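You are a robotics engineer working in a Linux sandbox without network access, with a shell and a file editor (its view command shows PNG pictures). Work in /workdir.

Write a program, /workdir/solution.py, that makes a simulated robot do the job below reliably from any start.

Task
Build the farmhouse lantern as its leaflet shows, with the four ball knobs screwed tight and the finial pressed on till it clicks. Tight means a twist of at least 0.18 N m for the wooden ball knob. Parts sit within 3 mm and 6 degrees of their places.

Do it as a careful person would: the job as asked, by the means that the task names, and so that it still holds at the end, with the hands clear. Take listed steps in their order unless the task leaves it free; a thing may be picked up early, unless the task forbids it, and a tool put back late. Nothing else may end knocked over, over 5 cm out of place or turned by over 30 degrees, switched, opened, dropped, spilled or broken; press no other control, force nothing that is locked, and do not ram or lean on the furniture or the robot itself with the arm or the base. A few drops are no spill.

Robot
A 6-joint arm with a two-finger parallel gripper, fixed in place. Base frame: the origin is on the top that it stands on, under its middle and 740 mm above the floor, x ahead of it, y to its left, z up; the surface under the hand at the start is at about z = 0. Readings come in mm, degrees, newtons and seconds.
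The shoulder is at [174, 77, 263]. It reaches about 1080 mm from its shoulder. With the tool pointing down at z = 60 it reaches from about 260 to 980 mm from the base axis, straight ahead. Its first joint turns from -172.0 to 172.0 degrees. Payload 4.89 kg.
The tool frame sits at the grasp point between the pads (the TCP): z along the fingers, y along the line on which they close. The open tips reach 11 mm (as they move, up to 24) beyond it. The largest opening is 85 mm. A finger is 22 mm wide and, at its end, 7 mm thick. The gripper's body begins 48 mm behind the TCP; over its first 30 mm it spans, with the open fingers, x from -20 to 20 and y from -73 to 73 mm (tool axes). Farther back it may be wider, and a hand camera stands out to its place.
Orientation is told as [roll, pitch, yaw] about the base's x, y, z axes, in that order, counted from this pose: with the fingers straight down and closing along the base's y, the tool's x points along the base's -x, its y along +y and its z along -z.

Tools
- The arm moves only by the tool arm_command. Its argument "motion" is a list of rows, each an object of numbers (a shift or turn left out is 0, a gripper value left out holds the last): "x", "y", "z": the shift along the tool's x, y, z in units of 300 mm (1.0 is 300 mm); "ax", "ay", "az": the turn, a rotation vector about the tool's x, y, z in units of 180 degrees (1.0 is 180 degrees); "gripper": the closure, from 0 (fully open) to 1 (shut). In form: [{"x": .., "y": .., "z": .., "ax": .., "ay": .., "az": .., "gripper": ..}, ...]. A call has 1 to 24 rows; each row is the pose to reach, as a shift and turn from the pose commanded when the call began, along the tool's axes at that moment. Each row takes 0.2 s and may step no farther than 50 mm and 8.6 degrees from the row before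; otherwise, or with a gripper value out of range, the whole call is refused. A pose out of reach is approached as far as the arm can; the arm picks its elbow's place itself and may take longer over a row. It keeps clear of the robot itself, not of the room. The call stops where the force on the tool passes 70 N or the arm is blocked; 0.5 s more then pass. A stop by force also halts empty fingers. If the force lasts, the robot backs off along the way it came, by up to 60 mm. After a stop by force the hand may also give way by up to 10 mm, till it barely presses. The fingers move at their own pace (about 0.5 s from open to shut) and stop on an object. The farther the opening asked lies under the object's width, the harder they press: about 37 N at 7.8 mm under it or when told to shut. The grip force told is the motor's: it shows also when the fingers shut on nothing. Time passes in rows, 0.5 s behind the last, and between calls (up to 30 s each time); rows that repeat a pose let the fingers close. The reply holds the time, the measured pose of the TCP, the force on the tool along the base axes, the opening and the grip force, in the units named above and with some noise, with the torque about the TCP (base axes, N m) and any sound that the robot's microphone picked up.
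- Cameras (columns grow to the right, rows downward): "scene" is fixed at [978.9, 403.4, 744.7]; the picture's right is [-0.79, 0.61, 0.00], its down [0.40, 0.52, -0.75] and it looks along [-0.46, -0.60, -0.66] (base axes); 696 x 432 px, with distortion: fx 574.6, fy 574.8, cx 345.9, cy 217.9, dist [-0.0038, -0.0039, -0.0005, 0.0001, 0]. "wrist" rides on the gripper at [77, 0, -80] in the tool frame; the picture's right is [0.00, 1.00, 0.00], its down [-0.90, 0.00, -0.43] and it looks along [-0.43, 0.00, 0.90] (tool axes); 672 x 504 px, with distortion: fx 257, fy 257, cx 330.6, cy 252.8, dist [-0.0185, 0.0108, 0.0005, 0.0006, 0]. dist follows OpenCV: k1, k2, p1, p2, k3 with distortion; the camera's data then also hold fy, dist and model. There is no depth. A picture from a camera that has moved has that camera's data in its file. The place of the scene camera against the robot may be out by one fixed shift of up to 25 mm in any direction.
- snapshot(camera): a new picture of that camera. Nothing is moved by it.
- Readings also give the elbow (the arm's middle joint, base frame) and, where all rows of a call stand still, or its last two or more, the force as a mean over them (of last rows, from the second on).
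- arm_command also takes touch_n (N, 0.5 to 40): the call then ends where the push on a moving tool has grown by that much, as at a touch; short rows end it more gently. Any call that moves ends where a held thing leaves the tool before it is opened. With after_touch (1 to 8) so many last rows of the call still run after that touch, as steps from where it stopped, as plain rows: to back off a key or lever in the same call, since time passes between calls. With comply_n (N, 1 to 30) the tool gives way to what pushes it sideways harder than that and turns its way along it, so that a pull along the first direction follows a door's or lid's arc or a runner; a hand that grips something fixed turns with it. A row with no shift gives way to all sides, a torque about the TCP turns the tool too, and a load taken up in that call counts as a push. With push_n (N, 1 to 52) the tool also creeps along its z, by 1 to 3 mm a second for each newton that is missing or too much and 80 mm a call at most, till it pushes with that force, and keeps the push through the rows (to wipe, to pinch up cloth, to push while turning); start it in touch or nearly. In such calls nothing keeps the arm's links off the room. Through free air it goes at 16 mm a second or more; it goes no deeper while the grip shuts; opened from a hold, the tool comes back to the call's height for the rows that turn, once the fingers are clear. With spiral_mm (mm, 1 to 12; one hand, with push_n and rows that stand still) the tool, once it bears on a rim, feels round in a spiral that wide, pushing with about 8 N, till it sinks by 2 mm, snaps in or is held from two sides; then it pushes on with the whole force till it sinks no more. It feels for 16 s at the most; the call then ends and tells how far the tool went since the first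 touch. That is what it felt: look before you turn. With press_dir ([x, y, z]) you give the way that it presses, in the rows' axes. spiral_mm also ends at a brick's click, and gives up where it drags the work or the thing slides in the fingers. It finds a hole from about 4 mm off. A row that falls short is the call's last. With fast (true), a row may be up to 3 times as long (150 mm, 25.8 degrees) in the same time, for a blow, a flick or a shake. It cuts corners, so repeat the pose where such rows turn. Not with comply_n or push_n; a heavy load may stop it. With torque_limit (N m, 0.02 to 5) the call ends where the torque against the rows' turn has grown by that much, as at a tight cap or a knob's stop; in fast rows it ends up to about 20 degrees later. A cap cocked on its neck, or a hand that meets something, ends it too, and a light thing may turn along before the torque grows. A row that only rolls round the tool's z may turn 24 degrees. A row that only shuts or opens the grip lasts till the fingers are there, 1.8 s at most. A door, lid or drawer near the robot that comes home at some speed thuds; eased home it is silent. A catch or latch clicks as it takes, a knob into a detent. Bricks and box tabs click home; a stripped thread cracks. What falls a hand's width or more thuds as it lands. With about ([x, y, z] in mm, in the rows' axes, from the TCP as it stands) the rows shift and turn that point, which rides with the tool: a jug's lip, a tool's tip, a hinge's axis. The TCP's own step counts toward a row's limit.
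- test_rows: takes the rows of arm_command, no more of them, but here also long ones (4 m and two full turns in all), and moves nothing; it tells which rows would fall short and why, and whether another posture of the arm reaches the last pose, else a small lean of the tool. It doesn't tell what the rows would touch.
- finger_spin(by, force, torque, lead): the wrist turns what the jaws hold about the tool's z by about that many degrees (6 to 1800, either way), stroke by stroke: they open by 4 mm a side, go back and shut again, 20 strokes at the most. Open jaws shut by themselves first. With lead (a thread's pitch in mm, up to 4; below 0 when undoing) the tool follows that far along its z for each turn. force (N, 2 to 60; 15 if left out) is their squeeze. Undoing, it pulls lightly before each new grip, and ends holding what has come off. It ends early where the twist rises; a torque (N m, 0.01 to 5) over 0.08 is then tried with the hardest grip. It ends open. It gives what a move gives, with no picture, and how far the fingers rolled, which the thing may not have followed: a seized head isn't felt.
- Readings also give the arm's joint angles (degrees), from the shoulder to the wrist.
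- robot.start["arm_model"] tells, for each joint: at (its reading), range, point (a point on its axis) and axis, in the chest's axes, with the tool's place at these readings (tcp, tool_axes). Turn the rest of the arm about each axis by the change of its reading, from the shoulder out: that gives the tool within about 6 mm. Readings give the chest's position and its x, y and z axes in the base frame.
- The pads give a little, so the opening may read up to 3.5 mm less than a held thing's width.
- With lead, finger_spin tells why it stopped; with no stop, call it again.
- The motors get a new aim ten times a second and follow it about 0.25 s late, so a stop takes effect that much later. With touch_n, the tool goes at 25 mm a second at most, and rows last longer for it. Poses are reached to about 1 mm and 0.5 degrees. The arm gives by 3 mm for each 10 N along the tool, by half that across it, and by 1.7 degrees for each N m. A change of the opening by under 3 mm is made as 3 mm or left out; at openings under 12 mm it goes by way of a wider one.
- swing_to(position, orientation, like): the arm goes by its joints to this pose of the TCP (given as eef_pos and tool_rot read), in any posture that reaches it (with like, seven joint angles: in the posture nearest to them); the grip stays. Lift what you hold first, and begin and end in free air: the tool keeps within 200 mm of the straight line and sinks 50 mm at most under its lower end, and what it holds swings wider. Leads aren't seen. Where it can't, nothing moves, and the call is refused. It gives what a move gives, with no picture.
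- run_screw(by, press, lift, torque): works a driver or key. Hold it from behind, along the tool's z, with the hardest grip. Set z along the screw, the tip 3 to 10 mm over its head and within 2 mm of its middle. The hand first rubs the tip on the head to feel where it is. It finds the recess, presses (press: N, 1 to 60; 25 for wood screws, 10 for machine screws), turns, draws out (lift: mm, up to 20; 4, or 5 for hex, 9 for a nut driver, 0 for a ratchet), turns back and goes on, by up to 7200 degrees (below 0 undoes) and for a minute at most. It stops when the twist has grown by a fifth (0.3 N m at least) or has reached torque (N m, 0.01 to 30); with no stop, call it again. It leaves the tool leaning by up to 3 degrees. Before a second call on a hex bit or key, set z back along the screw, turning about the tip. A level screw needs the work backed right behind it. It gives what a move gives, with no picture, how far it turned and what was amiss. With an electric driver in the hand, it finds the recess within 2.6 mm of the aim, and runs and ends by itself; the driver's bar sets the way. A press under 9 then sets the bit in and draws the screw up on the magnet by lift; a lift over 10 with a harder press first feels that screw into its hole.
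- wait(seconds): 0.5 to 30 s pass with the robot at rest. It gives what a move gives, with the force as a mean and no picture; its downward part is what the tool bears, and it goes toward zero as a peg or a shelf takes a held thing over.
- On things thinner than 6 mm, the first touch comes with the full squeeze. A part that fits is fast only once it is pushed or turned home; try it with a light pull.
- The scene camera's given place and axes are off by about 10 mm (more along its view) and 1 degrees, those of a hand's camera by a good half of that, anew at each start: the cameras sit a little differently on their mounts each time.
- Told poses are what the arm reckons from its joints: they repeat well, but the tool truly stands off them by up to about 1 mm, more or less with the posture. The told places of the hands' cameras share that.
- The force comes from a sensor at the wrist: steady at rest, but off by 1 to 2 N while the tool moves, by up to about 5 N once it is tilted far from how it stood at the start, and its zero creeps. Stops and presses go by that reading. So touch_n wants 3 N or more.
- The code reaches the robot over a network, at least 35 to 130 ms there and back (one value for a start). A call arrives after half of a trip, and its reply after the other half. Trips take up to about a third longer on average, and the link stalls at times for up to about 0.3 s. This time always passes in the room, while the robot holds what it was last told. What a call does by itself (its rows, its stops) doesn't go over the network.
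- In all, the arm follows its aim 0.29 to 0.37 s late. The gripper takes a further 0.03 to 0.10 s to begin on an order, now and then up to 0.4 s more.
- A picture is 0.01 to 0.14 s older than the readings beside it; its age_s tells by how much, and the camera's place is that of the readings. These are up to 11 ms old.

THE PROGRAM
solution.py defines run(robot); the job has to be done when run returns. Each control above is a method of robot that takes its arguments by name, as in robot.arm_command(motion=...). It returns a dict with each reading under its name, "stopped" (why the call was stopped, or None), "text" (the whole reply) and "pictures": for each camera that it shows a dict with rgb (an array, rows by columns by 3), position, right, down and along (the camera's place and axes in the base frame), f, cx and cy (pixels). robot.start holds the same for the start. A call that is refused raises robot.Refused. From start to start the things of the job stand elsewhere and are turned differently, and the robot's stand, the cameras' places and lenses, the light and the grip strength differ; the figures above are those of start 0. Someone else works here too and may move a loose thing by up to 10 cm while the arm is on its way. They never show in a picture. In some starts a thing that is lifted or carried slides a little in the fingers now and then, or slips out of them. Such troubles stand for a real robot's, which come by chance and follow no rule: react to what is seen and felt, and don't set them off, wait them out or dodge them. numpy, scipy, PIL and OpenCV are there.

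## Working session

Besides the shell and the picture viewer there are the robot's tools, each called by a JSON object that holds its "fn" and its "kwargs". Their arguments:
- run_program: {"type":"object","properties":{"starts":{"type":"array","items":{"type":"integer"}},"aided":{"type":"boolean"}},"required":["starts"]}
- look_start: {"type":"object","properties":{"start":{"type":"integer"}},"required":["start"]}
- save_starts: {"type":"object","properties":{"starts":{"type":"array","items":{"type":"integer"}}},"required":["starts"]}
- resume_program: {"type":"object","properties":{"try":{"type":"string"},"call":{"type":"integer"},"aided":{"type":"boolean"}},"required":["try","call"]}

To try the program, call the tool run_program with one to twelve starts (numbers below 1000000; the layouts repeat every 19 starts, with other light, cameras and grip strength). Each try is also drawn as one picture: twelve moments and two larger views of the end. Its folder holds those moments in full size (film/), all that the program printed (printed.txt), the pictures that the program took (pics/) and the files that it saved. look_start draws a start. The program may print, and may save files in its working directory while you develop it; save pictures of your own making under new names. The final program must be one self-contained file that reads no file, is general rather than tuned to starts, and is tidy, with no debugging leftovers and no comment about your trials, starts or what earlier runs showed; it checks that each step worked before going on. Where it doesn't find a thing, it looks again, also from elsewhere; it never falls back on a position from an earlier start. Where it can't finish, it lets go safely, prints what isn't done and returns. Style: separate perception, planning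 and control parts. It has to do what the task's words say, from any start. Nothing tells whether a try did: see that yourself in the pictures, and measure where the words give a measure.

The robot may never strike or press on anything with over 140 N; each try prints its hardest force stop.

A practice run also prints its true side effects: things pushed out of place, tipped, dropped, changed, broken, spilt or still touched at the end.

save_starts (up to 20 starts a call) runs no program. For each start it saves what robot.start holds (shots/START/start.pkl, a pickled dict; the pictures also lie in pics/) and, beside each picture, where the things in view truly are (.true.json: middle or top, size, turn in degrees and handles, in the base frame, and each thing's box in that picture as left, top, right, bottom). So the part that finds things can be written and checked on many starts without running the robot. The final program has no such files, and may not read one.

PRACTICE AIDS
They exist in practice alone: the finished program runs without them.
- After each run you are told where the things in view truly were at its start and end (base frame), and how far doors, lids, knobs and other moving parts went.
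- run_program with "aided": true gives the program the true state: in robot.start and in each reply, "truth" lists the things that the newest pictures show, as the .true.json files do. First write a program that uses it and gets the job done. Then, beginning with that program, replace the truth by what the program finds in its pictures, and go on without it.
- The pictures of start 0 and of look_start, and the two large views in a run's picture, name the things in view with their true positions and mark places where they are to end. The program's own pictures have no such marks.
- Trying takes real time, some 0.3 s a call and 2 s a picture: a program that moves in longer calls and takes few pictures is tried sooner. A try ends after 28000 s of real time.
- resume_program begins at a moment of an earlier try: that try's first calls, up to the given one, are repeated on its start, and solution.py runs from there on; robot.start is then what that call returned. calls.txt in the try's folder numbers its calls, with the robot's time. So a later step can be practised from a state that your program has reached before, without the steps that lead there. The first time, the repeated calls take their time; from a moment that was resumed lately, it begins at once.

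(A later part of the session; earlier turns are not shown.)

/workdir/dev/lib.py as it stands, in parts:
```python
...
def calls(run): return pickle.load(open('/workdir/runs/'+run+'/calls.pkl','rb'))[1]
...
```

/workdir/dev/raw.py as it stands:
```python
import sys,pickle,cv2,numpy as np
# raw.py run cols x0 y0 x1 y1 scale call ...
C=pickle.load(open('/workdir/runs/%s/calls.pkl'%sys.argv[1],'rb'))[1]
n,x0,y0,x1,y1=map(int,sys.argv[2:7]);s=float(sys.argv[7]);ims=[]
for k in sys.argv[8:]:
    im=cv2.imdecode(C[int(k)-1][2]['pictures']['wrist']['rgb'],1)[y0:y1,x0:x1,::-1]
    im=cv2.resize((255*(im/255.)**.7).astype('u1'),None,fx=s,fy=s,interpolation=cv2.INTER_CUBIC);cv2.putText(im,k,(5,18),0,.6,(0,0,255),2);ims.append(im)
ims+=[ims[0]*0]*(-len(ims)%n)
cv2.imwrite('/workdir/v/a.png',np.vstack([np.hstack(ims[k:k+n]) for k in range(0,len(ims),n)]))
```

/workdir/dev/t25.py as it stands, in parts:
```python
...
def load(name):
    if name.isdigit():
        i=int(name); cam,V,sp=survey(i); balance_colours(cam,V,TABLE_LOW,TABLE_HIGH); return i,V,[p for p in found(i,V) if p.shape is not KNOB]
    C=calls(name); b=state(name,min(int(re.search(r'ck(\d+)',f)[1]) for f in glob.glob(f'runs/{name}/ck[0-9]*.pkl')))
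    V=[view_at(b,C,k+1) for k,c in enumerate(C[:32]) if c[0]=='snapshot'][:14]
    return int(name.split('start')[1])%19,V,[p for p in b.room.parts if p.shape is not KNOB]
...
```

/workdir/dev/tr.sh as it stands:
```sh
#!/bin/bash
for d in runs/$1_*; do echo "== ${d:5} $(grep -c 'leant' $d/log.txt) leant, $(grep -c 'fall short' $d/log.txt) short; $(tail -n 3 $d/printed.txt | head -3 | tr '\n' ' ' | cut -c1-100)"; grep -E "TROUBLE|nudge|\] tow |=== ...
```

```bash
cd /workdir; dev/tr.sh 027 2>&1 | cut -c1-160; cat dev/knobs.py; python dev/knobs.py runs/027_* | cut -c1-200; grep -c "heard: snap" runs/027_*/log.txt | tr '\n' ' '; grep -n -B6 -A8 "passed\|force limit\|70 N" runs/027_start76/log.txt | cut -c1-260 | head -40
```

```text
== 027_start76 0 leant, 1 short; The lantern is built. 
  13 rail: [361] TROUBLE the rail was missed
== 027_start77 0 leant, 0 short; The lantern is built. 
  4 rail: [153] TROUBLE the rail is not firmly on its seat
  4 rail: [176] nudge [ 380.   -196.76   95.74] [ 380.01 -196.78   85.08] [ 0.   -0.42 -0.91]
== 027_start78 0 leant, 0 short; The lantern is built. 
== 027_start79 0 leant, 0 short; The lantern is built. 
  12 rail: [334] TROUBLE the fingers met something on the way to the rail
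== 027_start80 0 leant, 0 short; The lantern is built. 
  16 knob: [481] TROUBLE the knob is not firmly on its seat
  18 knob: [549] TROUBLE the knob was missed
== 027_start81 0 leant, 0 short; The lantern is built. 
  7 spindle: [223] TROUBLE the spindle is not firmly on its seat
== 027_start82 0 leant, 0 short; The lantern is built. 
  15 knob: [501] TROUBLE the knob is not firmly on its seat
== 027_start83 0 leant, 0 short; The lantern is built. 
  15 knob: [448] TROUBLE the knob is not firmly on its seat
  17 knob: [533] TROUBLE the knob is not firmly on its seat
== 027_start84 0 leant, 0 short; The lantern is built. 
  0 cup: [42] TROUBLE the cup was missed
== 027_start85 0 leant, 0 short; The lantern is built. 
  10 rail: [282] TROUBLE the fingers met something on the way to the rail
import sys,re,glob
for d in sys.argv[1:]:
    L=open(d+'/log.txt').read().split('\n'); cur=None; out=[]
    for l in L:
        if '=====' in l or 'END' in l:
            if cur and cur[0] in('knob','finial'): out.append(' '.join(map(str,cur[1:])))
            cur=[l.split()[3] if '=====' in l else '']
        elif cur:
            if '] left' in l: cur.append('L%.1f'%float(l.split()[2]))
            m=re.search(r'fingers rolled: ([\d.-]+)',l)
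            if m: cur.append('%d%s'%(float(m[1]),'T' if 'torque asked' in l else '' if ' None [' in l else '?'))
            if '] pressed' in l: cur.append('P'+l.split()[2]+':'+l.split()[3])
            m=re.search(r'placed ([\d.]+) \[(.*)\]',l)
            if m: cur.append('sc%s z%.1f'%(m[1],float(m[2].split()[2])))
    print(d[5:],' | '.join(out))
027_start76 L7.0 1160 900 103T sc0.87 z0.5 | L6.7 1080 900 200T sc0.86 z-1.1 | L5.7 1020 900 252T sc0.80 z-1.6 | L6.4 1070 900 226T sc0.65 z1.9 | L2.0 P20:[-0.45 sc0.74 z1.3
027_start77 L6.4 1120 1037T sc0.86 z0.1 | L6.2 890 900 542T sc0.87 z-0.8 | L6.0 990 900 306T sc0.84 z0.1 | L7.2 1210 1031 0T sc0.83 z0.2 | L7.3 L2.1 P20:[-1.07 sc0.73 z0.7
027_start78 L6.3 1140 900 143T sc0.88 z-0.3 | L6.0 1050 900 229T sc0.88 z-1.6 | L6.0 1160 900 129T sc0.84 z-0.5 | L6.2 1060 900 203T sc0.83 z-0.5 | L1.3 P20:[-0.86 sc0.74 z0.2
027_start79 L7.2 1060 900 248T sc0.89 z-1.1 | L6.8 1130 900 129T sc0.81 z-1.2 | L6.6 900 1080 203T sc0.82 z-0.5 | L5.9 960 900 320T sc0.89 z-1.4 | L5.5 L0.8 P20:[0.49 sc0.72 z-1.0
027_start80 L6.2 1140 900 147T sc0.86 z-0.9 | L10.7 L5.6 890 900 600 0T sc0.79 z-3.1 sc0.83 z-0.6 | L5.3 1140 900 141T sc0.79 z-1.8 | L5.7 890 900 601T sc0.84 z-1.3 | L2.0 P20:[ sc0.77 z0.3
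027_start81 L7.7 930 900 308T sc0.86 z0.8 | L6.3 910 900 366T sc0.82 z1.2 | L6.5 1010 900 270T sc0.77 z-0.8 | L6.2 1030 900 252T sc0.77 z0.4 | L7.0 L2.1 P20:[ sc0.70 z1.3
027_start82 L7.1 1010 900 405T sc0.23 z0.4 sc0.76 z0.3 | L7.2 1110 900 126T sc0.79 z-1.2 | L6.6 1020 900 421T sc0.89 z1.3 | L7.1 1120 900 181T sc0.59 z-1.2 | L2.3 P20:[-0.7 sc0.65 z1.4
027_start83 L6.9 1120 900 130T sc0.78 z-2.4 sc0.86 z-0.6 | L6.9 1040 890 260T sc0.89 z-1.2 | L12.1 L7.3 1140 890 130T sc0.73 z0.6 sc0.88 z-0.4 | L6.4 1040 900 229T sc0.80 z-0.6 | L1.9 P20:[-0.13 sc0.7
027_start84 L5.6 1120 900 437T sc0.79 z-1.3 | L7.1 1040 900 251T sc0.87 z-0.5 | L10.9 L5.6 1010 900 333T sc0.82 z0.1 | L6.4 890 900 423T sc0.83 z-1.6 | L1.2 P20:[-0.03 sc0.76 z0.6
027_start85 L6.1 1120 900 129T sc0.89 z-0.9 | L6.9 1040 900 227T sc0.89 z-1.6 | L10.7 L6.6 1140 900 128T sc0.79 z-1.2 | L10.7 L6.7 1040 900 253T sc0.82 z0.2 | L6.2 L1.4 P20:[-0.69 sc0.75 z-0.8
runs/027_start76/log.txt:1 runs/027_start77/log.txt:1 runs/027_start78/log.txt:1 runs/027_start79/log.txt:1 runs/027_start80/log.txt:1 runs/027_start81/log.txt:1 runs/027_start82/log.txt:1 runs/027_start83/log.txt:1 runs/027_start84/log.txt:1 runs/027_start85/log.txt:1 331-[354] examine rail [  77.5 -277.2   16.3] tilt 0.7 hd 27.0 sc 0.86 -> rail [  77.5 -277.1   16.6] tilt 0.3 hd 27.2 sc 0.64 2
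332-[354] plan rail [  77.5 -277.1   16.6] tilt 0.3 hd 27.2 sc 0.64 merit 7 lean 0 rail [ 354. -307.   16.] tilt 0.0 hd 30.0 sc 0.00
333-[356] rows 8 42 {} [  89.6 -299.   107.4] err [ 0.5  -0.16  0.44 -0.11 -0.03  0.04] F [0.2, -0.1, 0.3] op 42.8 None 
334-[357] pregrasp rail [  77.5 -277.1   16.6] tilt 0.3 hd 27.2 sc 0.64 -> rail [  77.4 -277.3   16.6] tilt 0.5 hd 27.2 sc 0.82
335-[358] rows 3 None {} [  85.2 -290.5   72.8] err [ 0.29  0.6  -0.3  -0.28 -0.21  0.01] F [0.7, -0.6, 1.0] op 42.8 None 
336-[359] rows 5 None {'touch_n': 5} [  80.5 -282.8   39.8] err [0.01 0.16 0.45 0.07 0.19 0.01] F [0.6, -0.2, 1.5] op 42.8 None 
337:[360] rows 2 0 {} [  81.2 -284.8   45.3] err [ 0.71 -1.88  5.83  0.17  0.05  0.  ] F [-0.7, -2.2, 6.7] op 0.0 stopped in row 2: the force on the tool passed its limit at 70 N (the readings are from after the stop); the commanded pose is now the measured on
338-[361] gripped 0.23 0.0 [-0.28  1.88 -0.05]
339-[361] TROUBLE the rail was missed
340-[362] rows 2 10.0 {} [  81.2 -284.6   45.3] err [ 0.    0.2   0.   -0.18 -0.09  0.  ] F [-0.2, -0.2, -0.7] op 10.8 None 
341-[363] rows 6 None {} [  86.5 -293.9  113.5] err [ 0.14  0.34 -0.33 -0.18 -0.09  0.  ] F [0.3, 0.3, 0.6] op 10.8 None 
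342-[365] rows 22 85.3 {} [477.3 -74.7 362.8] err [ 0.16  0.53 -0.41 -0.05  0.09  0.01] F [-0.8, -0.4, 0.2] op 85.1 None 
343-[368] rows 8 85.3 {} [ 476.9 -233.8  311. ] err [-0.24  0.13 -0.65  0.17  0.1  -0.03] F [0.0, -0.1, 0.2] op 85.1 None 
344-[371] rows 7 85.3 {} [ 589.5 -187.3  311.6] err [ 0.14  0.15 -0.05  0.08  0.15 -0.07] F [1.9, 0.5, 0.9] op 85.1 None 
345-[374] rows 6 85.3 {} [635.9 -75.4 311.2] err [ 0.06 -0.17 -0.45 -0.3  -0.02  0.16] F [2.3, 0.4, 0.5] op 85.1 None 
```

```bash
cd /workdir; python dev/raw.py 027_start76 2 170 100 500 430 1.6 357 361; sed -n 346,400p runs/027_start76/log.txt | grep -v "\] rows" | cut -c1-180 | head; python - <<'E'
import pickle
C=pickle.load(open('/workdir/runs/027_start76/calls.pkl','rb'))[1]
print(C[359][1]); print(C[359][2]['text'][:900])
E
```

```text
[375] lantern base [477.1 -75.2  93.2] tilt 3.1 hd 58.3 sc 0.80 -> base [477.5 -74.9  93.6] tilt 3.4 hd 58.3 sc 0.69 4
[387] examine roof [ 105.9 -432.    37.2] tilt 0.4 hd 19.2 sc 0.72 -> roof [ 106.1 -431.9   36.6] tilt 0.2 hd 19.3 sc 0.71 4
[387] examine rail [  77.4 -277.3   16.6] tilt 0.5 hd 27.2 sc 0.64 -> rail [  72.7 -268.1   15.7] tilt 0.2 hd 28.5 sc 0.76 4
[387] look about [  77.47 -277.12    0.  ] []
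[393] examine rail [  72.7 -268.1   15.7] tilt 0.2 hd 28.5 sc 0.76 -> rail [  72.7 -268.3   16.1] tilt 1.1 hd 28.6 sc 0.77 2
[393] plan rail [  72.7 -268.3   16.1] tilt 1.1 hd 28.6 sc 0.77 merit -2 lean 12 rail [ 354. -307.   16.] tilt 0.0 hd 30.0 sc 0.00
[394] test would fall short: row 8 (row 8: the arm would meet the robot's body; short by 16.0 mm and 0.0 degrees; no clear posture reaches the last pose from here; it does with the
[394] plan rail [  72.7 -268.3   16.1] tilt 1.1 hd 28.6 sc 0.77 merit -2 lean 12 rail [ 354. -307.   16.] tilt 0.0 hd 30.0 sc 0.00
[397] pregrasp rail [  72.7 -268.3   16.1] tilt 1.1 hd 28.6 sc 0.77 -> rail [  72.6 -268.    16.2] tilt 1.1 hd 28.6 sc 0.83
[401] gripped 0.67 25.2 [-1.79  1.12  1.76]
{'motion': [{'x': 4.7369515717340015e-17, 'y': 1.8947806286936006e-16, 'z': -4.7369515717340015e-17, 'ax': 3.253606819310933e-18, 'ay': 1.4934249723266926e-18, 'az': 9.260870753403936e-18, 'gripper': 1.0}, {'x': 4.7369515717340015e-17, 'y': 1.8947806286936006e-16, 'z': -4.7369515717340015e-17, 'ax': 3.253606819310933e-18, 'ay': 1.4934249723266926e-18, 'az': 9.260870753403936e-18}]}
clock: 554.0
eef_pos: [81.2, -284.8, 45.3]
tool_rot: [15.6, 0.4, 27.2]
force: [-0.7, -2.2, 6.7]
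mean force: [1.39, 0.57, 6.16]
moment: [0.1, 0.05, -0.01]
opening: 0.0
finger_force: 28.1
joint angles: [-104.1, 14.8, 0.0, 148.6, 151.8, 100.5, -130.2]
elbow: [39.9, -107.0, 673.9]
joints allow a turn about the tool's z of: [300.0, -40.0]
chest position: [-0.0, -0.1, 263.0]
chest axes: [[1.0, 0.0, 0.0001], [0.0, 1.0, 0.0001], [-0.0001, -0.0001, 1.0]]
stops so far: 1, the hardest at 70 N
stopped in row 2: the force on the tool passed its limit at 70 N (the readings are from after the stop); the commanded pose is now the measured one
```

View /workdir/v/a.png

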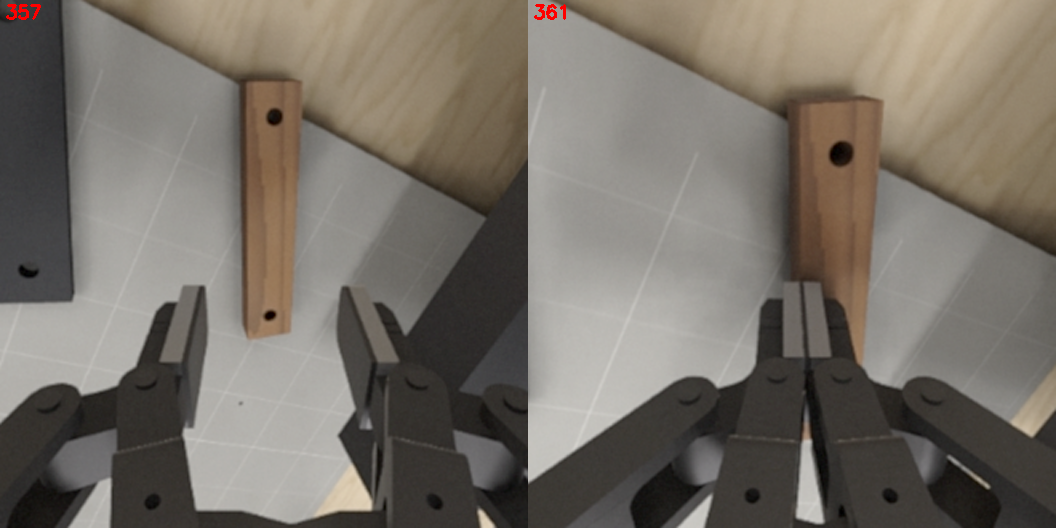

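{"fn": "run_program", "kwargs": {"starts": [86,87,88,89,90,91,92,93,94,95]}}

```text
start 86: the program ran to its end; ended at 2805 s after 1804 calls; force stops 0; side effects: none; picture: runs/028_start86/film.png
truly, at the start (base frame, mm): slate lantern base middle [430.0, -255.0, 98.0], turned -180.0 degrees; candle cup middle [458.0, -382.0, 20.0], turned 12.0 degrees; flameless candle middle [385.0, -410.0, 51.0], turned -180.0 degrees; lantern rail middle [320.0, -105.0, 13.0], turned 136.0 degrees; lantern rail middle [595.0, -161.0, 16.0], turned 4.0 degrees; lantern rail middle [245.0, -227.0, 16.0], turned -179.0 degrees; lantern rail middle [615.0, -227.0, 16.0], turned 177.0 degrees; white spindle middle [277.0, -451.0, 49.0], turned -9.0 degrees; white spindle middle [546.0, -390.0, 49.0], turned -151.0 degrees; white spindle middle [199.0, -428.0, 49.0], turned 155.0 degrees; white spindle middle [600.0, -460.0, 49.0], turned 14.0 degrees; lantern rail middle [245.0, -284.0, 16.0], turned -180.0 degrees; lantern rail middle [615.0, -284.0, 16.0], turned 176.0 degrees; lantern rail middle [245.0, -341.0, 16.0], turned 179.0 degrees; lantern rail middle [650.0, -376.0, 16.0], turned -146.0 degrees; lantern roof middle [52.0, -356.0, 37.0], turned -50.0 degrees
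truly, at the end (base frame, mm): slate lantern base middle [429.0, -253.0, 98.0], turned -180.0 degrees; candle cup middle [429.0, -254.0, 42.0], turned 27.0 degrees; flameless candle middle [429.0, -254.0, 85.0], turned -165.0 degrees; lantern rail middle [429.0, -303.0, 160.0], turned -180.0 degrees; lantern rail middle [479.0, -253.0, 52.0], turned 90.0 degrees; lantern rail middle [429.0, -203.0, 160.0], turned -180.0 degrees; lantern rail middle [379.0, -254.0, 52.0], turned 90.0 degrees; white spindle middle [479.0, -204.0, 99.0], turned -9.0 degrees; white spindle middle [378.0, -204.0, 99.0], turned -151.0 degrees; white spindle middle [479.0, -304.0, 99.0], turned 14.0 degrees; lantern rail middle [429.0, -303.0, 38.0], turned -179.0 degrees; lantern rail middle [429.0, -203.0, 38.0], turned -180.0 degrees; lantern rail middle [378.0, -253.0, 146.0], turned 90.0 degrees; lantern rail middle [479.0, -254.0, 146.0], turned -90.0 degrees; lantern roof middle [429.0, -253.0, 195.0], turned -90.0 degrees; wooden ball knob middle [379.0, -304.0, 190.0], turned 175.0 degrees
Stopped because the knob does not stay as it is set down. Not done: knob, finial.

start 87: the program ran to its end; ended at 1857 s after 843 calls; force stops 0; side effects: none; picture: runs/028_start87/film.png
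truly, at the start (base frame, mm): slate lantern base middle [380.0, -251.0, 98.0], turned -179.0 degrees; candle cup middle [453.0, -445.0, 20.0], turned 95.0 degrees; flameless candle middle [317.0, -421.0, 51.0], turned 137.0 degrees; lantern rail middle [268.0, -83.0, 12.0], turned 128.0 degrees; lantern rail middle [542.0, -177.0, 16.0], turned 24.0 degrees; lantern rail middle [173.0, -118.0, 15.0], turned -91.0 degrees; lantern rail middle [721.0, -139.0, 16.0], turned -107.0 degrees; white spindle middle [448.0, -360.0, 49.0], turned 165.0 degrees; white spindle middle [391.0, -402.0, 49.0], turned -76.0 degrees; white spindle middle [99.0, -515.0, 12.0], turned -1.0 degrees; white spindle middle [583.0, -412.0, 49.0], turned -179.0 degrees; lantern rail middle [196.0, -283.0, 16.0], turned -179.0 degrees; lantern rail middle [565.0, -277.0, 16.0], turned 177.0 degrees; lantern rail middle [196.0, -464.0, 16.0], turned -179.0 degrees; lantern rail middle [566.0, -334.0, 16.0], turned 176.0 degrees; lantern roof middle [43.0, -330.0, 37.0], turned -178.0 degrees
truly, at the end (base frame, mm): slate lantern base middle [380.0, -250.0, 98.0], turned -180.0 degrees; candle cup middle [380.0, -250.0, 42.0], turned 95.0 degrees; flameless candle middle [381.0, -250.0, 85.0], turned 152.0 degrees; lantern rail middle [380.0, -199.0, 160.0], turned -180.0 degrees; lantern rail middle [330.0, -250.0, 52.0], turned 90.0 degrees; lantern rail middle [381.0, -299.0, 160.0], turned 180.0 degrees; lantern rail middle [430.0, -250.0, 146.0], turned -90.0 degrees; white spindle middle [430.0, -200.0, 99.0], turned 165.0 degrees; white spindle middle [330.0, -200.0, 99.0], turned -76.0 degrees; white spindle middle [430.0, -300.0, 99.0], turned -41.0 degrees; lantern rail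 middle [381.0, -300.0, 38.0], turned -180.0 degrees; lantern rail middle [380.0, -200.0, 38.0], turned -180.0 degrees; lantern rail middle [430.0, -250.0, 52.0], turned -90.0 degrees; lantern rail middle [330.0, -250.0, 146.0], turned 90.0 degrees; lantern roof middle [380.0, -250.0, 195.0], turned 180.0 degrees; wooden ball knob middle [430.0, -199.0, 190.0], turned -115.0 degrees
The lantern is built.

start 88: the program ran to its end; ended at 1558 s after 670 calls; force stops 0; side effects: none; picture: runs/028_start88/film.png
truly, at the start (base frame, mm): slate lantern base middle [424.0, -100.0, 95.0], turned 121.0 degrees; candle cup middle [474.0, -410.0, 20.0], turned -180.0 degrees; flameless candle middle [353.0, -431.0, 51.0], turned 106.0 degrees; lantern rail middle [244.0, -170.0, 16.0], turned -178.0 degrees; lantern rail middle [614.0, -169.0, 16.0], turned 178.0 degrees; lantern rail middle [244.0, -227.0, 16.0], turned -179.0 degrees; lantern rail middle [763.0, -198.0, 16.0], turned 170.0 degrees; white spindle middle [266.0, -392.0, 49.0], turned -143.0 degrees; white spindle middle [373.0, -364.0, 49.0], turned 96.0 degrees; white spindle middle [241.0, -466.0, 49.0], turned 179.0 degrees; white spindle middle [672.0, -436.0, 49.0], turned 109.0 degrees; lantern rail middle [244.0, -284.0, 16.0], turned -180.0 degrees; lantern rail middle [614.0, -283.0, 16.0], turned 176.0 degrees; lantern rail middle [244.0, -341.0, 16.0], turned 179.0 degrees; lantern rail middle [614.0, -340.0, 16.0], turned 175.0 degrees; lantern roof middle [47.0, -345.0, 37.0], turned -140.0 degrees
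truly, at the end (base frame, mm): slate lantern base middle [424.0, -99.0, 95.0], turned 121.0 degrees; candle cup middle [424.0, -102.0, 39.0], turned -165.0 degrees; flameless candle middle [424.0, -99.0, 82.0], turned 92.0 degrees; lantern rail middle [448.0, -137.0, 160.0], turned -150.0 degrees; lantern rail middle [399.0, -60.0, 32.0], turned -150.0 degrees; lantern rail middle [397.0, -51.0, 153.0], turned -150.0 degrees; lantern rail middle [466.0, -70.0, 141.0], turned 121.0 degrees; white spindle middle [442.0, -31.0, 91.0], turned -141.0 degrees; white spindle middle [492.0, -116.0, 98.0], turned 109.0 degrees; lantern rail middle [382.0, -127.0, 50.0], turned 121.0 degrees; lantern rail middle [450.0, -146.0, 39.0], turned -150.0 degrees; lantern rail middle [468.0, -76.0, 48.0], turned 121.0 degrees; lantern roof middle [422.0, -91.0, 191.0], turned -150.0 degrees; wooden ball knob middle [491.0, -110.0, 189.0], turned 51.0 degrees; wooden ball knob middle [405.0, -161.0, 191.0], turned 176.0 degrees; wooden ball knob middle [440.0, -24.0, 182.0], turned -104.0 degrees
The lantern is built.

start 89: the program ran to its end; ended at 1624 s after 689 calls; force stops 0; side effects: none; picture: runs/028_start89/film.png
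truly, at the start (base frame, mm): slate lantern base middle [444.0, -186.0, 98.0], turned 11.0 degrees; candle cup middle [494.0, -418.0, 20.0], turned 5.0 degrees; flameless candle middle [402.0, -383.0, 51.0], turned 22.0 degrees; lantern rail middle [244.0, -170.0, 16.0], turned -178.0 degrees; lantern rail middle [614.0, -169.0, 16.0], turned 178.0 degrees; lantern rail middle [244.0, -227.0, 16.0], turned -179.0 degrees; lantern rail middle [614.0, -226.0, 16.0], turned 177.0 degrees; white spindle middle [332.0, -395.0, 49.0], turned -125.0 degrees; white spindle middle [561.0, -440.0, 49.0], turned 35.0 degrees; white spindle middle [197.0, -442.0, 49.0], turned 103.0 degrees; white spindle middle [505.0, -326.0, 49.0], turned 99.0 degrees; lantern rail middle [244.0, -284.0, 16.0], turned -180.0 degrees; lantern rail middle [614.0, -283.0, 16.0], turned 176.0 degrees; lantern rail middle [244.0, -341.0, 16.0], turned 179.0 degrees; lantern rail middle [614.0, -340.0, 16.0], turned 175.0 degrees; lantern roof middle [49.0, -415.0, 37.0], turned 76.0 degrees
truly, at the end (base frame, mm): slate lantern base middle [446.0, -185.0, 98.0], turned 10.0 degrees; candle cup middle [445.0, -186.0, 42.0], turned 0.0 degrees; flameless candle middle [446.0, -186.0, 85.0], turned 18.0 degrees; lantern rail middle [454.0, -235.0, 160.0], turned -170.0 degrees; lantern rail middle [495.0, -177.0, 52.0], turned 99.0 degrees; lantern rail middle [437.0, -136.0, 38.0], turned -170.0 degrees; lantern rail middle [495.0, -177.0, 146.0], turned 100.0 degrees; white spindle middle [387.0, -145.0, 99.0], turned -130.0 degrees; white spindle middle [504.0, -226.0, 99.0], turned 30.0 degrees; white spindle middle [487.0, -128.0, 99.0], turned 94.0 degrees; lantern rail middle [396.0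, -195.0, 52.0], turned 100.0 degrees; lantern rail middle [454.0, -235.0, 38.0], turned -170.0 degrees; lantern rail middle [396.0, -194.0, 146.0], turned 100.0 degrees; lantern rail middle [437.0, -136.0, 160.0], turned -170.0 degrees; lantern roof middle [445.0, -186.0, 195.0], turned 100.0 degrees; wooden ball knob middle [503.0, -226.0, 190.0], turned -29.0 degrees
The lantern is built.

start 90: the program ran to its end; ended at 1883 s after 774 calls; force stops 0; side effects: none; picture: runs/028_start90/film.png
truly, at the start (base frame, mm): slate lantern base middle [367.0, -249.0, 98.0], turned 73.0 degrees; candle cup middle [452.0, -391.0, 20.0], turned -93.0 degrees; flameless candle middle [334.0, -410.0, 51.0], turned -180.0 degrees; lantern rail middle [218.0, -136.0, 16.0], turned -87.0 degrees; lantern rail middle [564.0, -170.0, 16.0], turned 178.0 degrees; lantern rail middle [194.0, -227.0, 16.0], turned -179.0 degrees; lantern rail middle [564.0, -227.0, 16.0], turned 177.0 degrees; white spindle middle [244.0, -457.0, 49.0], turned 22.0 degrees; white spindle middle [513.0, -463.0, 49.0], turned 69.0 degrees; white spindle middle [564.0, -463.0, 49.0], turned 81.0 degrees; lantern rail middle [194.0, -284.0, 16.0], turned -180.0 degrees; lantern rail middle [564.0, -284.0, 16.0], turned 176.0 degrees; lantern rail middle [194.0, -341.0, 16.0], turned 179.0 degrees; lantern rail middle [562.0, -361.0, 16.0], turned -18.0 degrees; lantern roof middle [-46.0, -379.0, 37.0], turned 123.0 degrees; wooden ball knob middle [527.0, 7.0, 15.0], turned -133.0 degrees
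truly, at the end (base frame, mm): slate lantern base middle [368.0, -248.0, 98.0], turned 72.0 degrees; candle cup middle [368.0, -248.0, 42.0], turned -97.0 degrees; flameless candle middle [368.0, -248.0, 85.0], turned 177.0 degrees; lantern rail middle [415.0, -264.0, 160.0], turned -108.0 degrees; lantern rail middle [383.0, -200.0, 146.0], turned 162.0 degrees; lantern rail middle [320.0, -233.0, 160.0], turned -108.0 degrees; lantern rail middle [352.0, -295.0, 52.0], turned 162.0 degrees; white spindle middle [336.0, -185.0, 99.0], turned 19.0 degrees; white spindle middle [431.0, -217.0, 99.0], turned 178.0 degrees; white spindle middle [399.0, -311.0, 99.0], turned 78.0 degrees; lantern rail middle [321.0, -233.0, 38.0], turned -108.0 degrees; lantern rail middle [383.0, -200.0, 52.0], turned 162.0 degrees; lantern rail middle [415.0, -263.0, 38.0], turned -109.0 degrees; lantern rail middle [351.0, -295.0, 146.0], turned -19.0 degrees; lantern roof middle [368.0, -248.0, 195.0], turned 161.0 degrees; wooden ball knob middle [399.0, -311.0, 190.0], turned -107.0 degrees
The lantern is built.

start 91: the program ran to its end; ended at 1756 s after 776 calls; force stops 0; side effects: none; picture: runs/028_start91/film.png
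truly, at the start (base frame, mm): slate lantern base middle [430.0, -89.0, 94.0], turned 88.0 degrees; candle cup middle [474.0, -402.0, 20.0], turned 166.0 degrees; flameless candle middle [388.0, -414.0, 51.0], turned 180.0 degrees; lantern rail middle [701.0, -123.0, 12.0], turned 180.0 degrees; lantern rail middle [249.0, -231.0, 16.0], turned -179.0 degrees; lantern rail middle [619.0, -232.0, 16.0], turned 177.0 degrees; white spindle middle [597.0, -400.0, 49.0], turned 3.0 degrees; white spindle middle [688.0, -441.0, 49.0], turned -55.0 degrees; white spindle middle [55.0, -429.0, 49.0], turned 16.0 degrees; white spindle middle [411.0, -319.0, 49.0], turned -26.0 degrees; lantern rail middle [249.0, -288.0, 16.0], turned 180.0 degrees; lantern rail middle [640.0, -286.0, 16.0], turned -173.0 degrees; lantern rail middle [249.0, -345.0, 16.0], turned 179.0 degrees; lantern rail middle [619.0, -346.0, 16.0], turned 175.0 degrees; lantern roof middle [84.0, -333.0, 37.0], turned -178.0 degrees; wooden ball knob middle [730.0, -211.0, 24.0], turned -170.0 degrees
truly, at the end (base frame, mm): slate lantern base middle [430.0, -87.0, 94.0], turned 87.0 degrees; candle cup middle [431.0, -91.0, 38.0], turned -166.0 degrees; flameless candle middle [431.0, -87.0, 81.0], turned 177.0 degrees; lantern rail middle [480.0, -85.0, 156.0], turned -93.0 degrees; lantern rail middle [433.0, -33.0, 138.0], turned 177.0 degrees; lantern rail middle [428.0, -140.0, 52.0], turned 177.0 degrees; white spindle middle [477.0, -139.0, 99.0], turned -58.0 degrees; white spindle middle [483.0, -39.0, 91.0], turned 27.0 degrees; lantern rail middle [433.0, -41.0, 44.0], turned 177.0 degrees; lantern rail middle [480.0, -93.0, 34.0], turned -93.0 degrees; lantern rail middle [428.0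, -133.0, 145.0], turned 177.0 degrees; lantern roof middle [431.0, -80.0, 190.0], turned 177.0 degrees; wooden ball knob middle [383.0, -28.0, 182.0], turned 102.0 degrees; wooden ball knob middle [378.0, -127.0, 189.0], turned -36.0 degrees; wooden ball knob middle [483.0, -33.0, 182.0], turned 92.0 degrees; wooden ball knob middle [478.0, -133.0, 189.0], turned -131.0 degrees
The lantern is built.

start 92: the program ran to its end; ended at 1610 s after 715 calls; force stops 0; side effects: none; picture: runs/028_start92/film.png
truly, at the start (base frame, mm): slate lantern base middle [429.0, -255.0, 98.0], turned -180.0 degrees; candle cup middle [474.0, -410.0, 20.0], turned -180.0 degrees; flameless candle middle [357.0, -448.0, 51.0], turned 2.0 degrees; lantern rail middle [244.0, -170.0, 16.0], turned -178.0 degrees; lantern rail middle [575.0, -159.0, 16.0], turned 141.0 degrees; lantern rail middle [290.0, -115.0, 12.0], turned 179.0 degrees; lantern rail middle [757.0, -113.0, 14.0], turned -88.0 degrees; white spindle middle [345.0, -379.0, 49.0], turned 36.0 degrees; white spindle middle [586.0, -426.0, 49.0], turned 139.0 degrees; white spindle middle [246.0, -426.0, 49.0], turned 68.0 degrees; white spindle middle [415.0, -444.0, 49.0], turned -12.0 degrees; lantern rail middle [244.0, -284.0, 16.0], turned -180.0 degrees; lantern rail middle [614.0, -283.0, 16.0], turned 176.0 degrees; lantern rail middle [244.0, -341.0, 16.0], turned 179.0 degrees; lantern rail middle [614.0, -340.0, 16.0], turned 175.0 degrees; lantern roof middle [59.0, -396.0, 37.0], turned 164.0 degrees
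truly, at the end (base frame, mm): slate lantern base middle [429.0, -254.0, 98.0], turned 180.0 degrees; candle cup middle [429.0, -255.0, 42.0], turned 180.0 degrees; flameless candle middle [429.0, -255.0, 85.0], turned 16.0 degrees; lantern rail middle [429.0, -205.0, 160.0], turned 180.0 degrees; lantern rail middle [479.0, -255.0, 52.0], turned 90.0 degrees; lantern rail middle [430.0, -304.0, 160.0], turned 180.0 degrees; lantern rail middle [479.0, -255.0, 146.0], turned -90.0 degrees; white spindle middle [479.0, -205.0, 99.0], turned 36.0 degrees; white spindle middle [379.0, -205.0, 99.0], turned 68.0 degrees; white spindle middle [479.0, -305.0, 99.0], turned -13.0 degrees; lantern rail middle [429.0, -205.0, 38.0], turned 180.0 degrees; lantern rail middle [430.0, -305.0, 38.0], turned 180.0 degrees; lantern rail middle [380.0, -255.0, 52.0], turned 90.0 degrees; lantern rail middle [379.0, -255.0, 146.0], turned 90.0 degrees; lantern roof middle [429.0, -254.0, 195.0], turned -180.0 degrees; wooden ball knob middle [479.0, -205.0, 190.0], turned 160.0 degrees
The lantern is built.

start 93: the program ran to its end; ended at 1630 s after 703 calls; force stops 0; side effects: none; picture: runs/028_start93/film.png
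truly, at the start (base frame, mm): slate lantern base middle [485.0, -143.0, 97.0], turned 113.0 degrees; candle cup middle [503.0, -444.0, 20.0], turned -180.0 degrees; flameless candle middle [434.0, -320.0, 51.0], turned -91.0 degrees; lantern rail middle [295.0, -170.0, 16.0], turned -178.0 degrees; lantern rail middle [659.0, -3.0, 7.0], turned 39.0 degrees; lantern rail middle [295.0, -227.0, 16.0], turned -179.0 degrees; lantern rail middle [665.0, -227.0, 16.0], turned 177.0 degrees; white spindle middle [489.0, -282.0, 49.0], turned 141.0 degrees; white spindle middle [551.0, -302.0, 49.0], turned 46.0 degrees; white spindle middle [214.0, -458.0, 49.0], turned 8.0 degrees; white spindle middle [685.0, -443.0, 49.0], turned -89.0 degrees; lantern rail middle [295.0, -284.0, 16.0], turned 180.0 degrees; lantern rail middle [665.0, -284.0, 16.0], turned 176.0 degrees; lantern rail middle [306.0, -429.0, 16.0], turned 29.0 degrees; lantern rail middle [665.0, -341.0, 16.0], turned 175.0 degrees; lantern roof middle [70.0, -342.0, 37.0], turned -165.0 degrees
truly, at the end (base frame, mm): slate lantern base middle [484.0, -139.0, 96.0], turned 112.0 degrees; candle cup middle [485.0, -142.0, 41.0], turned -173.0 degrees; flameless candle middle [485.0, -139.0, 84.0], turned -114.0 degrees; lantern rail middle [504.0, -181.0, 161.0], turned -158.0 degrees; lantern rail middle [466.0, -96.0, 34.0], turned 22.0 degrees; lantern rail middle [531.0, -123.0, 50.0], turned 112.0 degrees; lantern rail middle [504.0, -189.0, 39.0], turned -158.0 degrees; white spindle middle [512.0, -73.0, 94.0], turned 38.0 degrees; white spindle middle [457.0, -204.0, 101.0], turned 15.0 degrees; white spindle middle [550.0, -166.0, 99.0], turned -97.0 degrees; lantern rail middle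 [438.0, -160.0, 52.0], turned 112.0 degrees; lantern rail middle [466.0, -90.0, 156.0], turned 22.0 degrees; lantern rail middle [531.0, -118.0, 143.0], turned 112.0 degrees; lantern roof middle [484.0, -133.0, 193.0], turned -158.0 degrees; wooden ball knob middle [457.0, -199.0, 192.0], turned -153.0 degrees; wooden ball knob middle [419.0, -107.0, 187.0], turned -25.0 degrees
The lantern is built.

start 94: the program ran to its end; ended at 1587 s after 704 calls; force stops 0; side effects: none; picture: runs/028_start94/film.png
truly, at the start (base frame, mm): slate lantern base middle [430.0, -255.0, 98.0], turned -180.0 degrees; candle cup middle [487.0, -416.0, 20.0], turned 65.0 degrees; flameless candle middle [392.0, -383.0, 51.0], turned 134.0 degrees; lantern rail middle [266.0, -108.0, 14.0], turned 86.0 degrees; lantern rail middle [615.0, -170.0, 16.0], turned 178.0 degrees; lantern rail middle [245.0, -227.0, 16.0], turned -179.0 degrees; lantern rail middle [612.0, -92.0, 7.0], turned 13.0 degrees; white spindle middle [295.0, -420.0, 49.0], turned 180.0 degrees; white spindle middle [681.0, -397.0, 49.0], turned 110.0 degrees; white spindle middle [237.0, -461.0, 49.0], turned 68.0 degrees; white spindle middle [620.0, -444.0, 49.0], turned -46.0 degrees; lantern rail middle [245.0, -284.0, 16.0], turned -180.0 degrees; lantern rail middle [615.0, -284.0, 16.0], turned 176.0 degrees; lantern rail middle [245.0, -341.0, 16.0], turned 179.0 degrees; lantern rail middle [615.0, -341.0, 16.0], turned 175.0 degrees; lantern roof middle [52.0, -396.0, 37.0], turned 18.0 degrees
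truly, at the end (base frame, mm): slate lantern base middle [429.0, -254.0, 98.0], turned 180.0 degrees; candle cup middle [430.0, -255.0, 42.0], turned 45.0 degrees; flameless candle middle [430.0, -254.0, 85.0], turned 114.0 degrees; lantern rail middle [429.0, -305.0, 160.0], turned 0.0 degrees; lantern rail middle [379.0, -255.0, 52.0], turned 90.0 degrees; lantern rail middle [429.0, -204.0, 160.0], turned 180.0 degrees; lantern rail middle [480.0, -255.0, 52.0], turned 90.0 degrees; white spindle middle [480.0, -204.0, 99.0], turned 180.0 degrees; white spindle middle [478.0, -304.0, 99.0], turned 109.0 degrees; white spindle middle [379.0, -204.0, 99.0], turned 68.0 degrees; lantern rail middle [429.0, -205.0, 38.0], turned 180.0 degrees; lantern rail middle [379.0, -254.0, 146.0], turned 90.0 degrees; lantern rail middle [429.0, -304.0, 38.0], turned 180.0 degrees; lantern rail middle [479.0, -255.0, 146.0], turned 90.0 degrees; lantern roof middle [430.0, -254.0, 195.0], turned 0.0 degrees; wooden ball knob middle [479.0, -205.0, 190.0], turned 119.0 degrees
The lantern is built.

start 95: the program ran to its end; ended at 1555 s after 628 calls; force stops 0; side effects: none; picture: runs/028_start95/film.png
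truly, at the start (base frame, mm): slate lantern base middle [479.0, -76.0, 94.0], turned 58.0 degrees; candle cup middle [508.0, -412.0, 20.0], turned 176.0 degrees; flameless candle middle [517.0, -325.0, 51.0], turned 79.0 degrees; lantern rail middle [273.0, -157.0, 16.0], turned -178.0 degrees; lantern rail middle [654.0, -97.0, 14.0], turned 131.0 degrees; lantern rail middle [273.0, -214.0, 16.0], turned -179.0 degrees; lantern rail middle [797.0, -130.0, 16.0], turned -34.0 degrees; white spindle middle [297.0, -357.0, 49.0], turned -62.0 degrees; white spindle middle [676.0, -453.0, 49.0], turned -10.0 degrees; white spindle middle [225.0, -419.0, 49.0], turned 126.0 degrees; white spindle middle [571.0, -433.0, 49.0], turned -51.0 degrees; lantern rail middle [285.0, -258.0, 16.0], turned 175.0 degrees; lantern rail middle [643.0, -270.0, 16.0], turned 176.0 degrees; lantern rail middle [78.0, -277.0, 16.0], turned -153.0 degrees; lantern rail middle [643.0, -327.0, 16.0], turned 175.0 degrees; lantern roof middle [106.0, -432.0, 37.0], turned 109.0 degrees
truly, at the end (base frame, mm): slate lantern base middle [480.0, -73.0, 94.0], turned 58.0 degrees; candle cup middle [480.0, -76.0, 38.0], turned 173.0 degrees; flameless candle middle [480.0, -73.0, 81.0], turned 106.0 degrees; lantern rail middle [453.0, -113.0, 144.0], turned 148.0 degrees; lantern rail middle [438.0, -49.0, 32.0], turned 58.0 degrees; lantern rail middle [437.0, -43.0, 154.0], turned -123.0 degrees; lantern rail middle [507.0, -33.0, 46.0], turned -32.0 degrees; white spindle middle [495.0, -141.0, 98.0], turned -12.0 degrees; white spindle middle [464.0, -4.0, 91.0], turned 124.0 degrees; white spindle middle [548.0, -58.0, 94.0], turned -54.0 degrees; lantern rail middle [507.0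, -28.0, 139.0], turned 147.0 degrees; lantern rail middle [522.0, -102.0, 35.0], turned -122.0 degrees; lantern rail middle [522.0, -96.0, 157.0], turned -123.0 degrees; lantern rail middle [453.0, -117.0, 50.0], turned -33.0 degrees; lantern roof middle [479.0, -67.0, 190.0], turned 148.0 degrees; wooden ball knob middle [464.0, 1.0, 182.0], turned 88.0 degrees
The lantern is built.
```

```bash
cd /workdir; dev/tr.sh 028 2>&1 | cut -c1-130 | uniq -f3 ; awk '/===== 18/{f=1} f' runs/028_start86/log.txt | grep -v "\] rows" | cut -c1-180 | head -34
```

```text
== 028_start86 0 leant, 0 short; Stopped because the knob does not stay as it is set down. Not done: knob, finial. 
  15 knob: [432] TROUBLE the knob was missed
  18 knob: [685] TROUBLE the knob does not stay as it is set down
== 028_start87 0 leant, 1 short; The lantern is built. 
  13 rail: [453] tow True rail [ 173.9 -119.    13.8] tilt 7.3 hd 88.9 sc 0.75 [179.57 -69.21  42.44] [-0.6   0.22 -0.77] [86.6 50
  13 rail: [454] TROUBLE a pose is out of the robot's reach
  13 rail: [474] tow True rail [ 173.8 -118.9   13.7] tilt 7.2 hd 89.0 sc 0.79 [178.76 -71.15  42.44] [-0.6   0.22 -0.77] [86.6 50
== 028_start88 0 leant, 0 short; The lantern is built. 
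  2 rail: [90] TROUBLE the rail was missed
== 028_start89 0 leant, 0 short; The lantern is built. 
  18 knob: [507] TROUBLE the knob was missed
  19 finial: [614] TROUBLE the finial is no longer where it was
== 028_start90 0 leant, 9 short; The lantern is built. 
  16 knob: [516] TROUBLE the knob was missed
== 028_start91 0 leant, 0 short; The lantern is built. 
  8 spindle: [247] TROUBLE the spindle is not firmly on its seat
  19 finial: [700] TROUBLE the finial is no longer where it was
== 028_start92 0 leant, 0 short; The lantern is built. 
  11 rail: [307] TROUBLE the rail is not gripped where it should be
== 028_start93 0 leant, 0 short; The lantern is built. 
  19 finial: [593] TROUBLE the finial is no longer where it was
== 028_start94 0 leant, 0 short; The lantern is built. 
  3 rail: [125] TROUBLE the rail slipped out of the fingers
== 028_start95 0 leant, 1 short; The lantern is built. 
[575] ===== 18 knob [ 50. -50. 166.] clock 1241.7
[584] examine knob [ 603. -221.   24.] tilt 0.0 hd 0.0 sc 1.00 -> knob [ 603.3 -221.8   22.5] tilt 90.8 hd -88.2 sc 0.71 3
[584] plan knob [ 603.3 -221.8   22.5] tilt 90.8 hd -88.2 sc 0.71 merit 20 lean 45 knob [ 603. -221.   24.] tilt 0.0 hd -120.0 sc 0.00
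[587] pregrasp knob [ 603.3 -221.8   22.5] tilt 90.8 hd -88.2 sc 0.71 -> knob [ 603.5 -221.6   22.3] tilt 90.9 hd -87.6 sc 0.77
[591] gripped 0.57 28.0 [-0.08  0.22  0.32]
[595] down [ 0.3  -0.28 -0.22]
[606] examine knob [ 603. -221.   24.] tilt 0.0 hd -0.0 sc 1.00 -> knob [ 603.4 -221.3   23.6] tilt 0.0 hd 0.0 sc 0.68 3
[606] plan knob [ 603.4 -221.3   23.6] tilt 0.0 hd 0.0 sc 0.68 merit 10 lean 12 knob [ 603. -221.   24.] tilt 0.0 hd 0.0 sc 0.00
[609] pregrasp knob [ 603.4 -221.3   23.6] tilt 0.0 hd 0.0 sc 0.68 -> knob [ 603.4 -221.1   23.5] tilt 0.1 hd 0.0 sc 0.59
[613] gripped 0.72 27.5 [-0.9   0.24  0.44]
[617] down [ 0.22 -0.57 -0.61]
[628] examine knob [ 603. -221.   24.] tilt 0.0 hd 0.0 sc 1.00 -> knob [ 603.2 -221.6   23.6] tilt 0.0 hd -0.0 sc 0.64 3
[628] plan knob [ 603.2 -221.6   23.6] tilt 0.0 hd -0.0 sc 0.64 merit 10 lean 12 knob [ 603. -221.   24.] tilt 0.0 hd 0.0 sc 0.00
[631] pregrasp knob [ 603.2 -221.6   23.6] tilt 0.0 hd -0.0 sc 0.64 -> knob [ 603.1 -221.3   23.5] tilt 0.1 hd -0.0 sc 0.60
[635] gripped 0.67 27.5 [-1.17  0.24  0.47]
[639] down [-0.31 -0.23 -0.57]
[650] examine knob [ 603. -221.   24.] tilt 0.0 hd 0.0 sc 1.00 -> knob [ 602.7 -221.5   23.6] tilt 0.0 hd -0.0 sc 0.64 3
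[650] plan knob [ 602.7 -221.5   23.6] tilt 0.0 hd -0.0 sc 0.64 merit 10 lean 12 knob [ 603. -221.   24.] tilt 0.0 hd 0.0 sc 0.00
[653] pregrasp knob [ 602.7 -221.5   23.6] tilt 0.0 hd -0.0 sc 0.64 -> knob [ 602.5 -221.3   23.5] tilt 0.1 hd 0.0 sc 0.59
[657] gripped 0.69 27.5 [-0.78  0.29  0.53]
[661] down [ 0.17  0.03 -0.69]
[672] examine knob [ 603. -221.   24.] tilt 0.0 hd 0.0 sc 1.00 -> knob [ 603.4 -221.    23.6] tilt 0.0 hd 0.0 sc 0.65 3
[672] plan knob [ 603.4 -221.    23.6] tilt 0.0 hd 0.0 sc 0.65 merit 10 lean 12 knob [ 603. -221.   24.] tilt 0.0 hd 0.0 sc 0.00
[675] pregrasp knob [ 603.4 -221.    23.6] tilt 0.0 hd 0.0 sc 0.65 -> knob [ 603.  -220.6   23.5] tilt 0.1 hd -0.0 sc 0.57
[679] gripped 0.64 27.5 [-1.08  0.31  0.67]
[683] down [ 0.61  0.05 -0.67]
[685] TROUBLE the knob does not stay as it is set down
[699] lantern base [ 428.4 -253.6   97.2] tilt 0.4 hd -0.1 sc 0.69 -> base [ 428.2 -253.4   97.2] tilt 0.1 hd -0.0 sc 0.69 4
[708] examine knob [ 603. -221.   24.] tilt 0.0 hd 0.0 sc 1.00 -> knob [ 603.4 -221.2   23.7] tilt 0.0 hd -0.0 sc 0.66 3
[708] plan knob [ 603.4 -221.2   23.7] tilt 0.0 hd -0.0 sc 0.66 merit 10 lean 12 knob [ 603. -221.   24.] tilt 0.0 hd 0.0 sc 0.00
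[711] pregrasp knob [ 603.4 -221.2   23.7] tilt 0.0 hd -0.0 sc 0.66 -> knob [ 603.3 -220.9   23.6] tilt 0.1 hd 0.0 sc 0.59
[715] gripped 0.70 27.5 [-1.15  0.24  0.7 ]
[719] down [ 0.07  0.19 -0.66]
[730] examine knob [ 603. -221.   24.] tilt 0.0 hd 0.0 sc 1.00 -> knob [ 602.9 -221.    23.7] tilt 0.0 hd -0.0 sc 0.64 3
```

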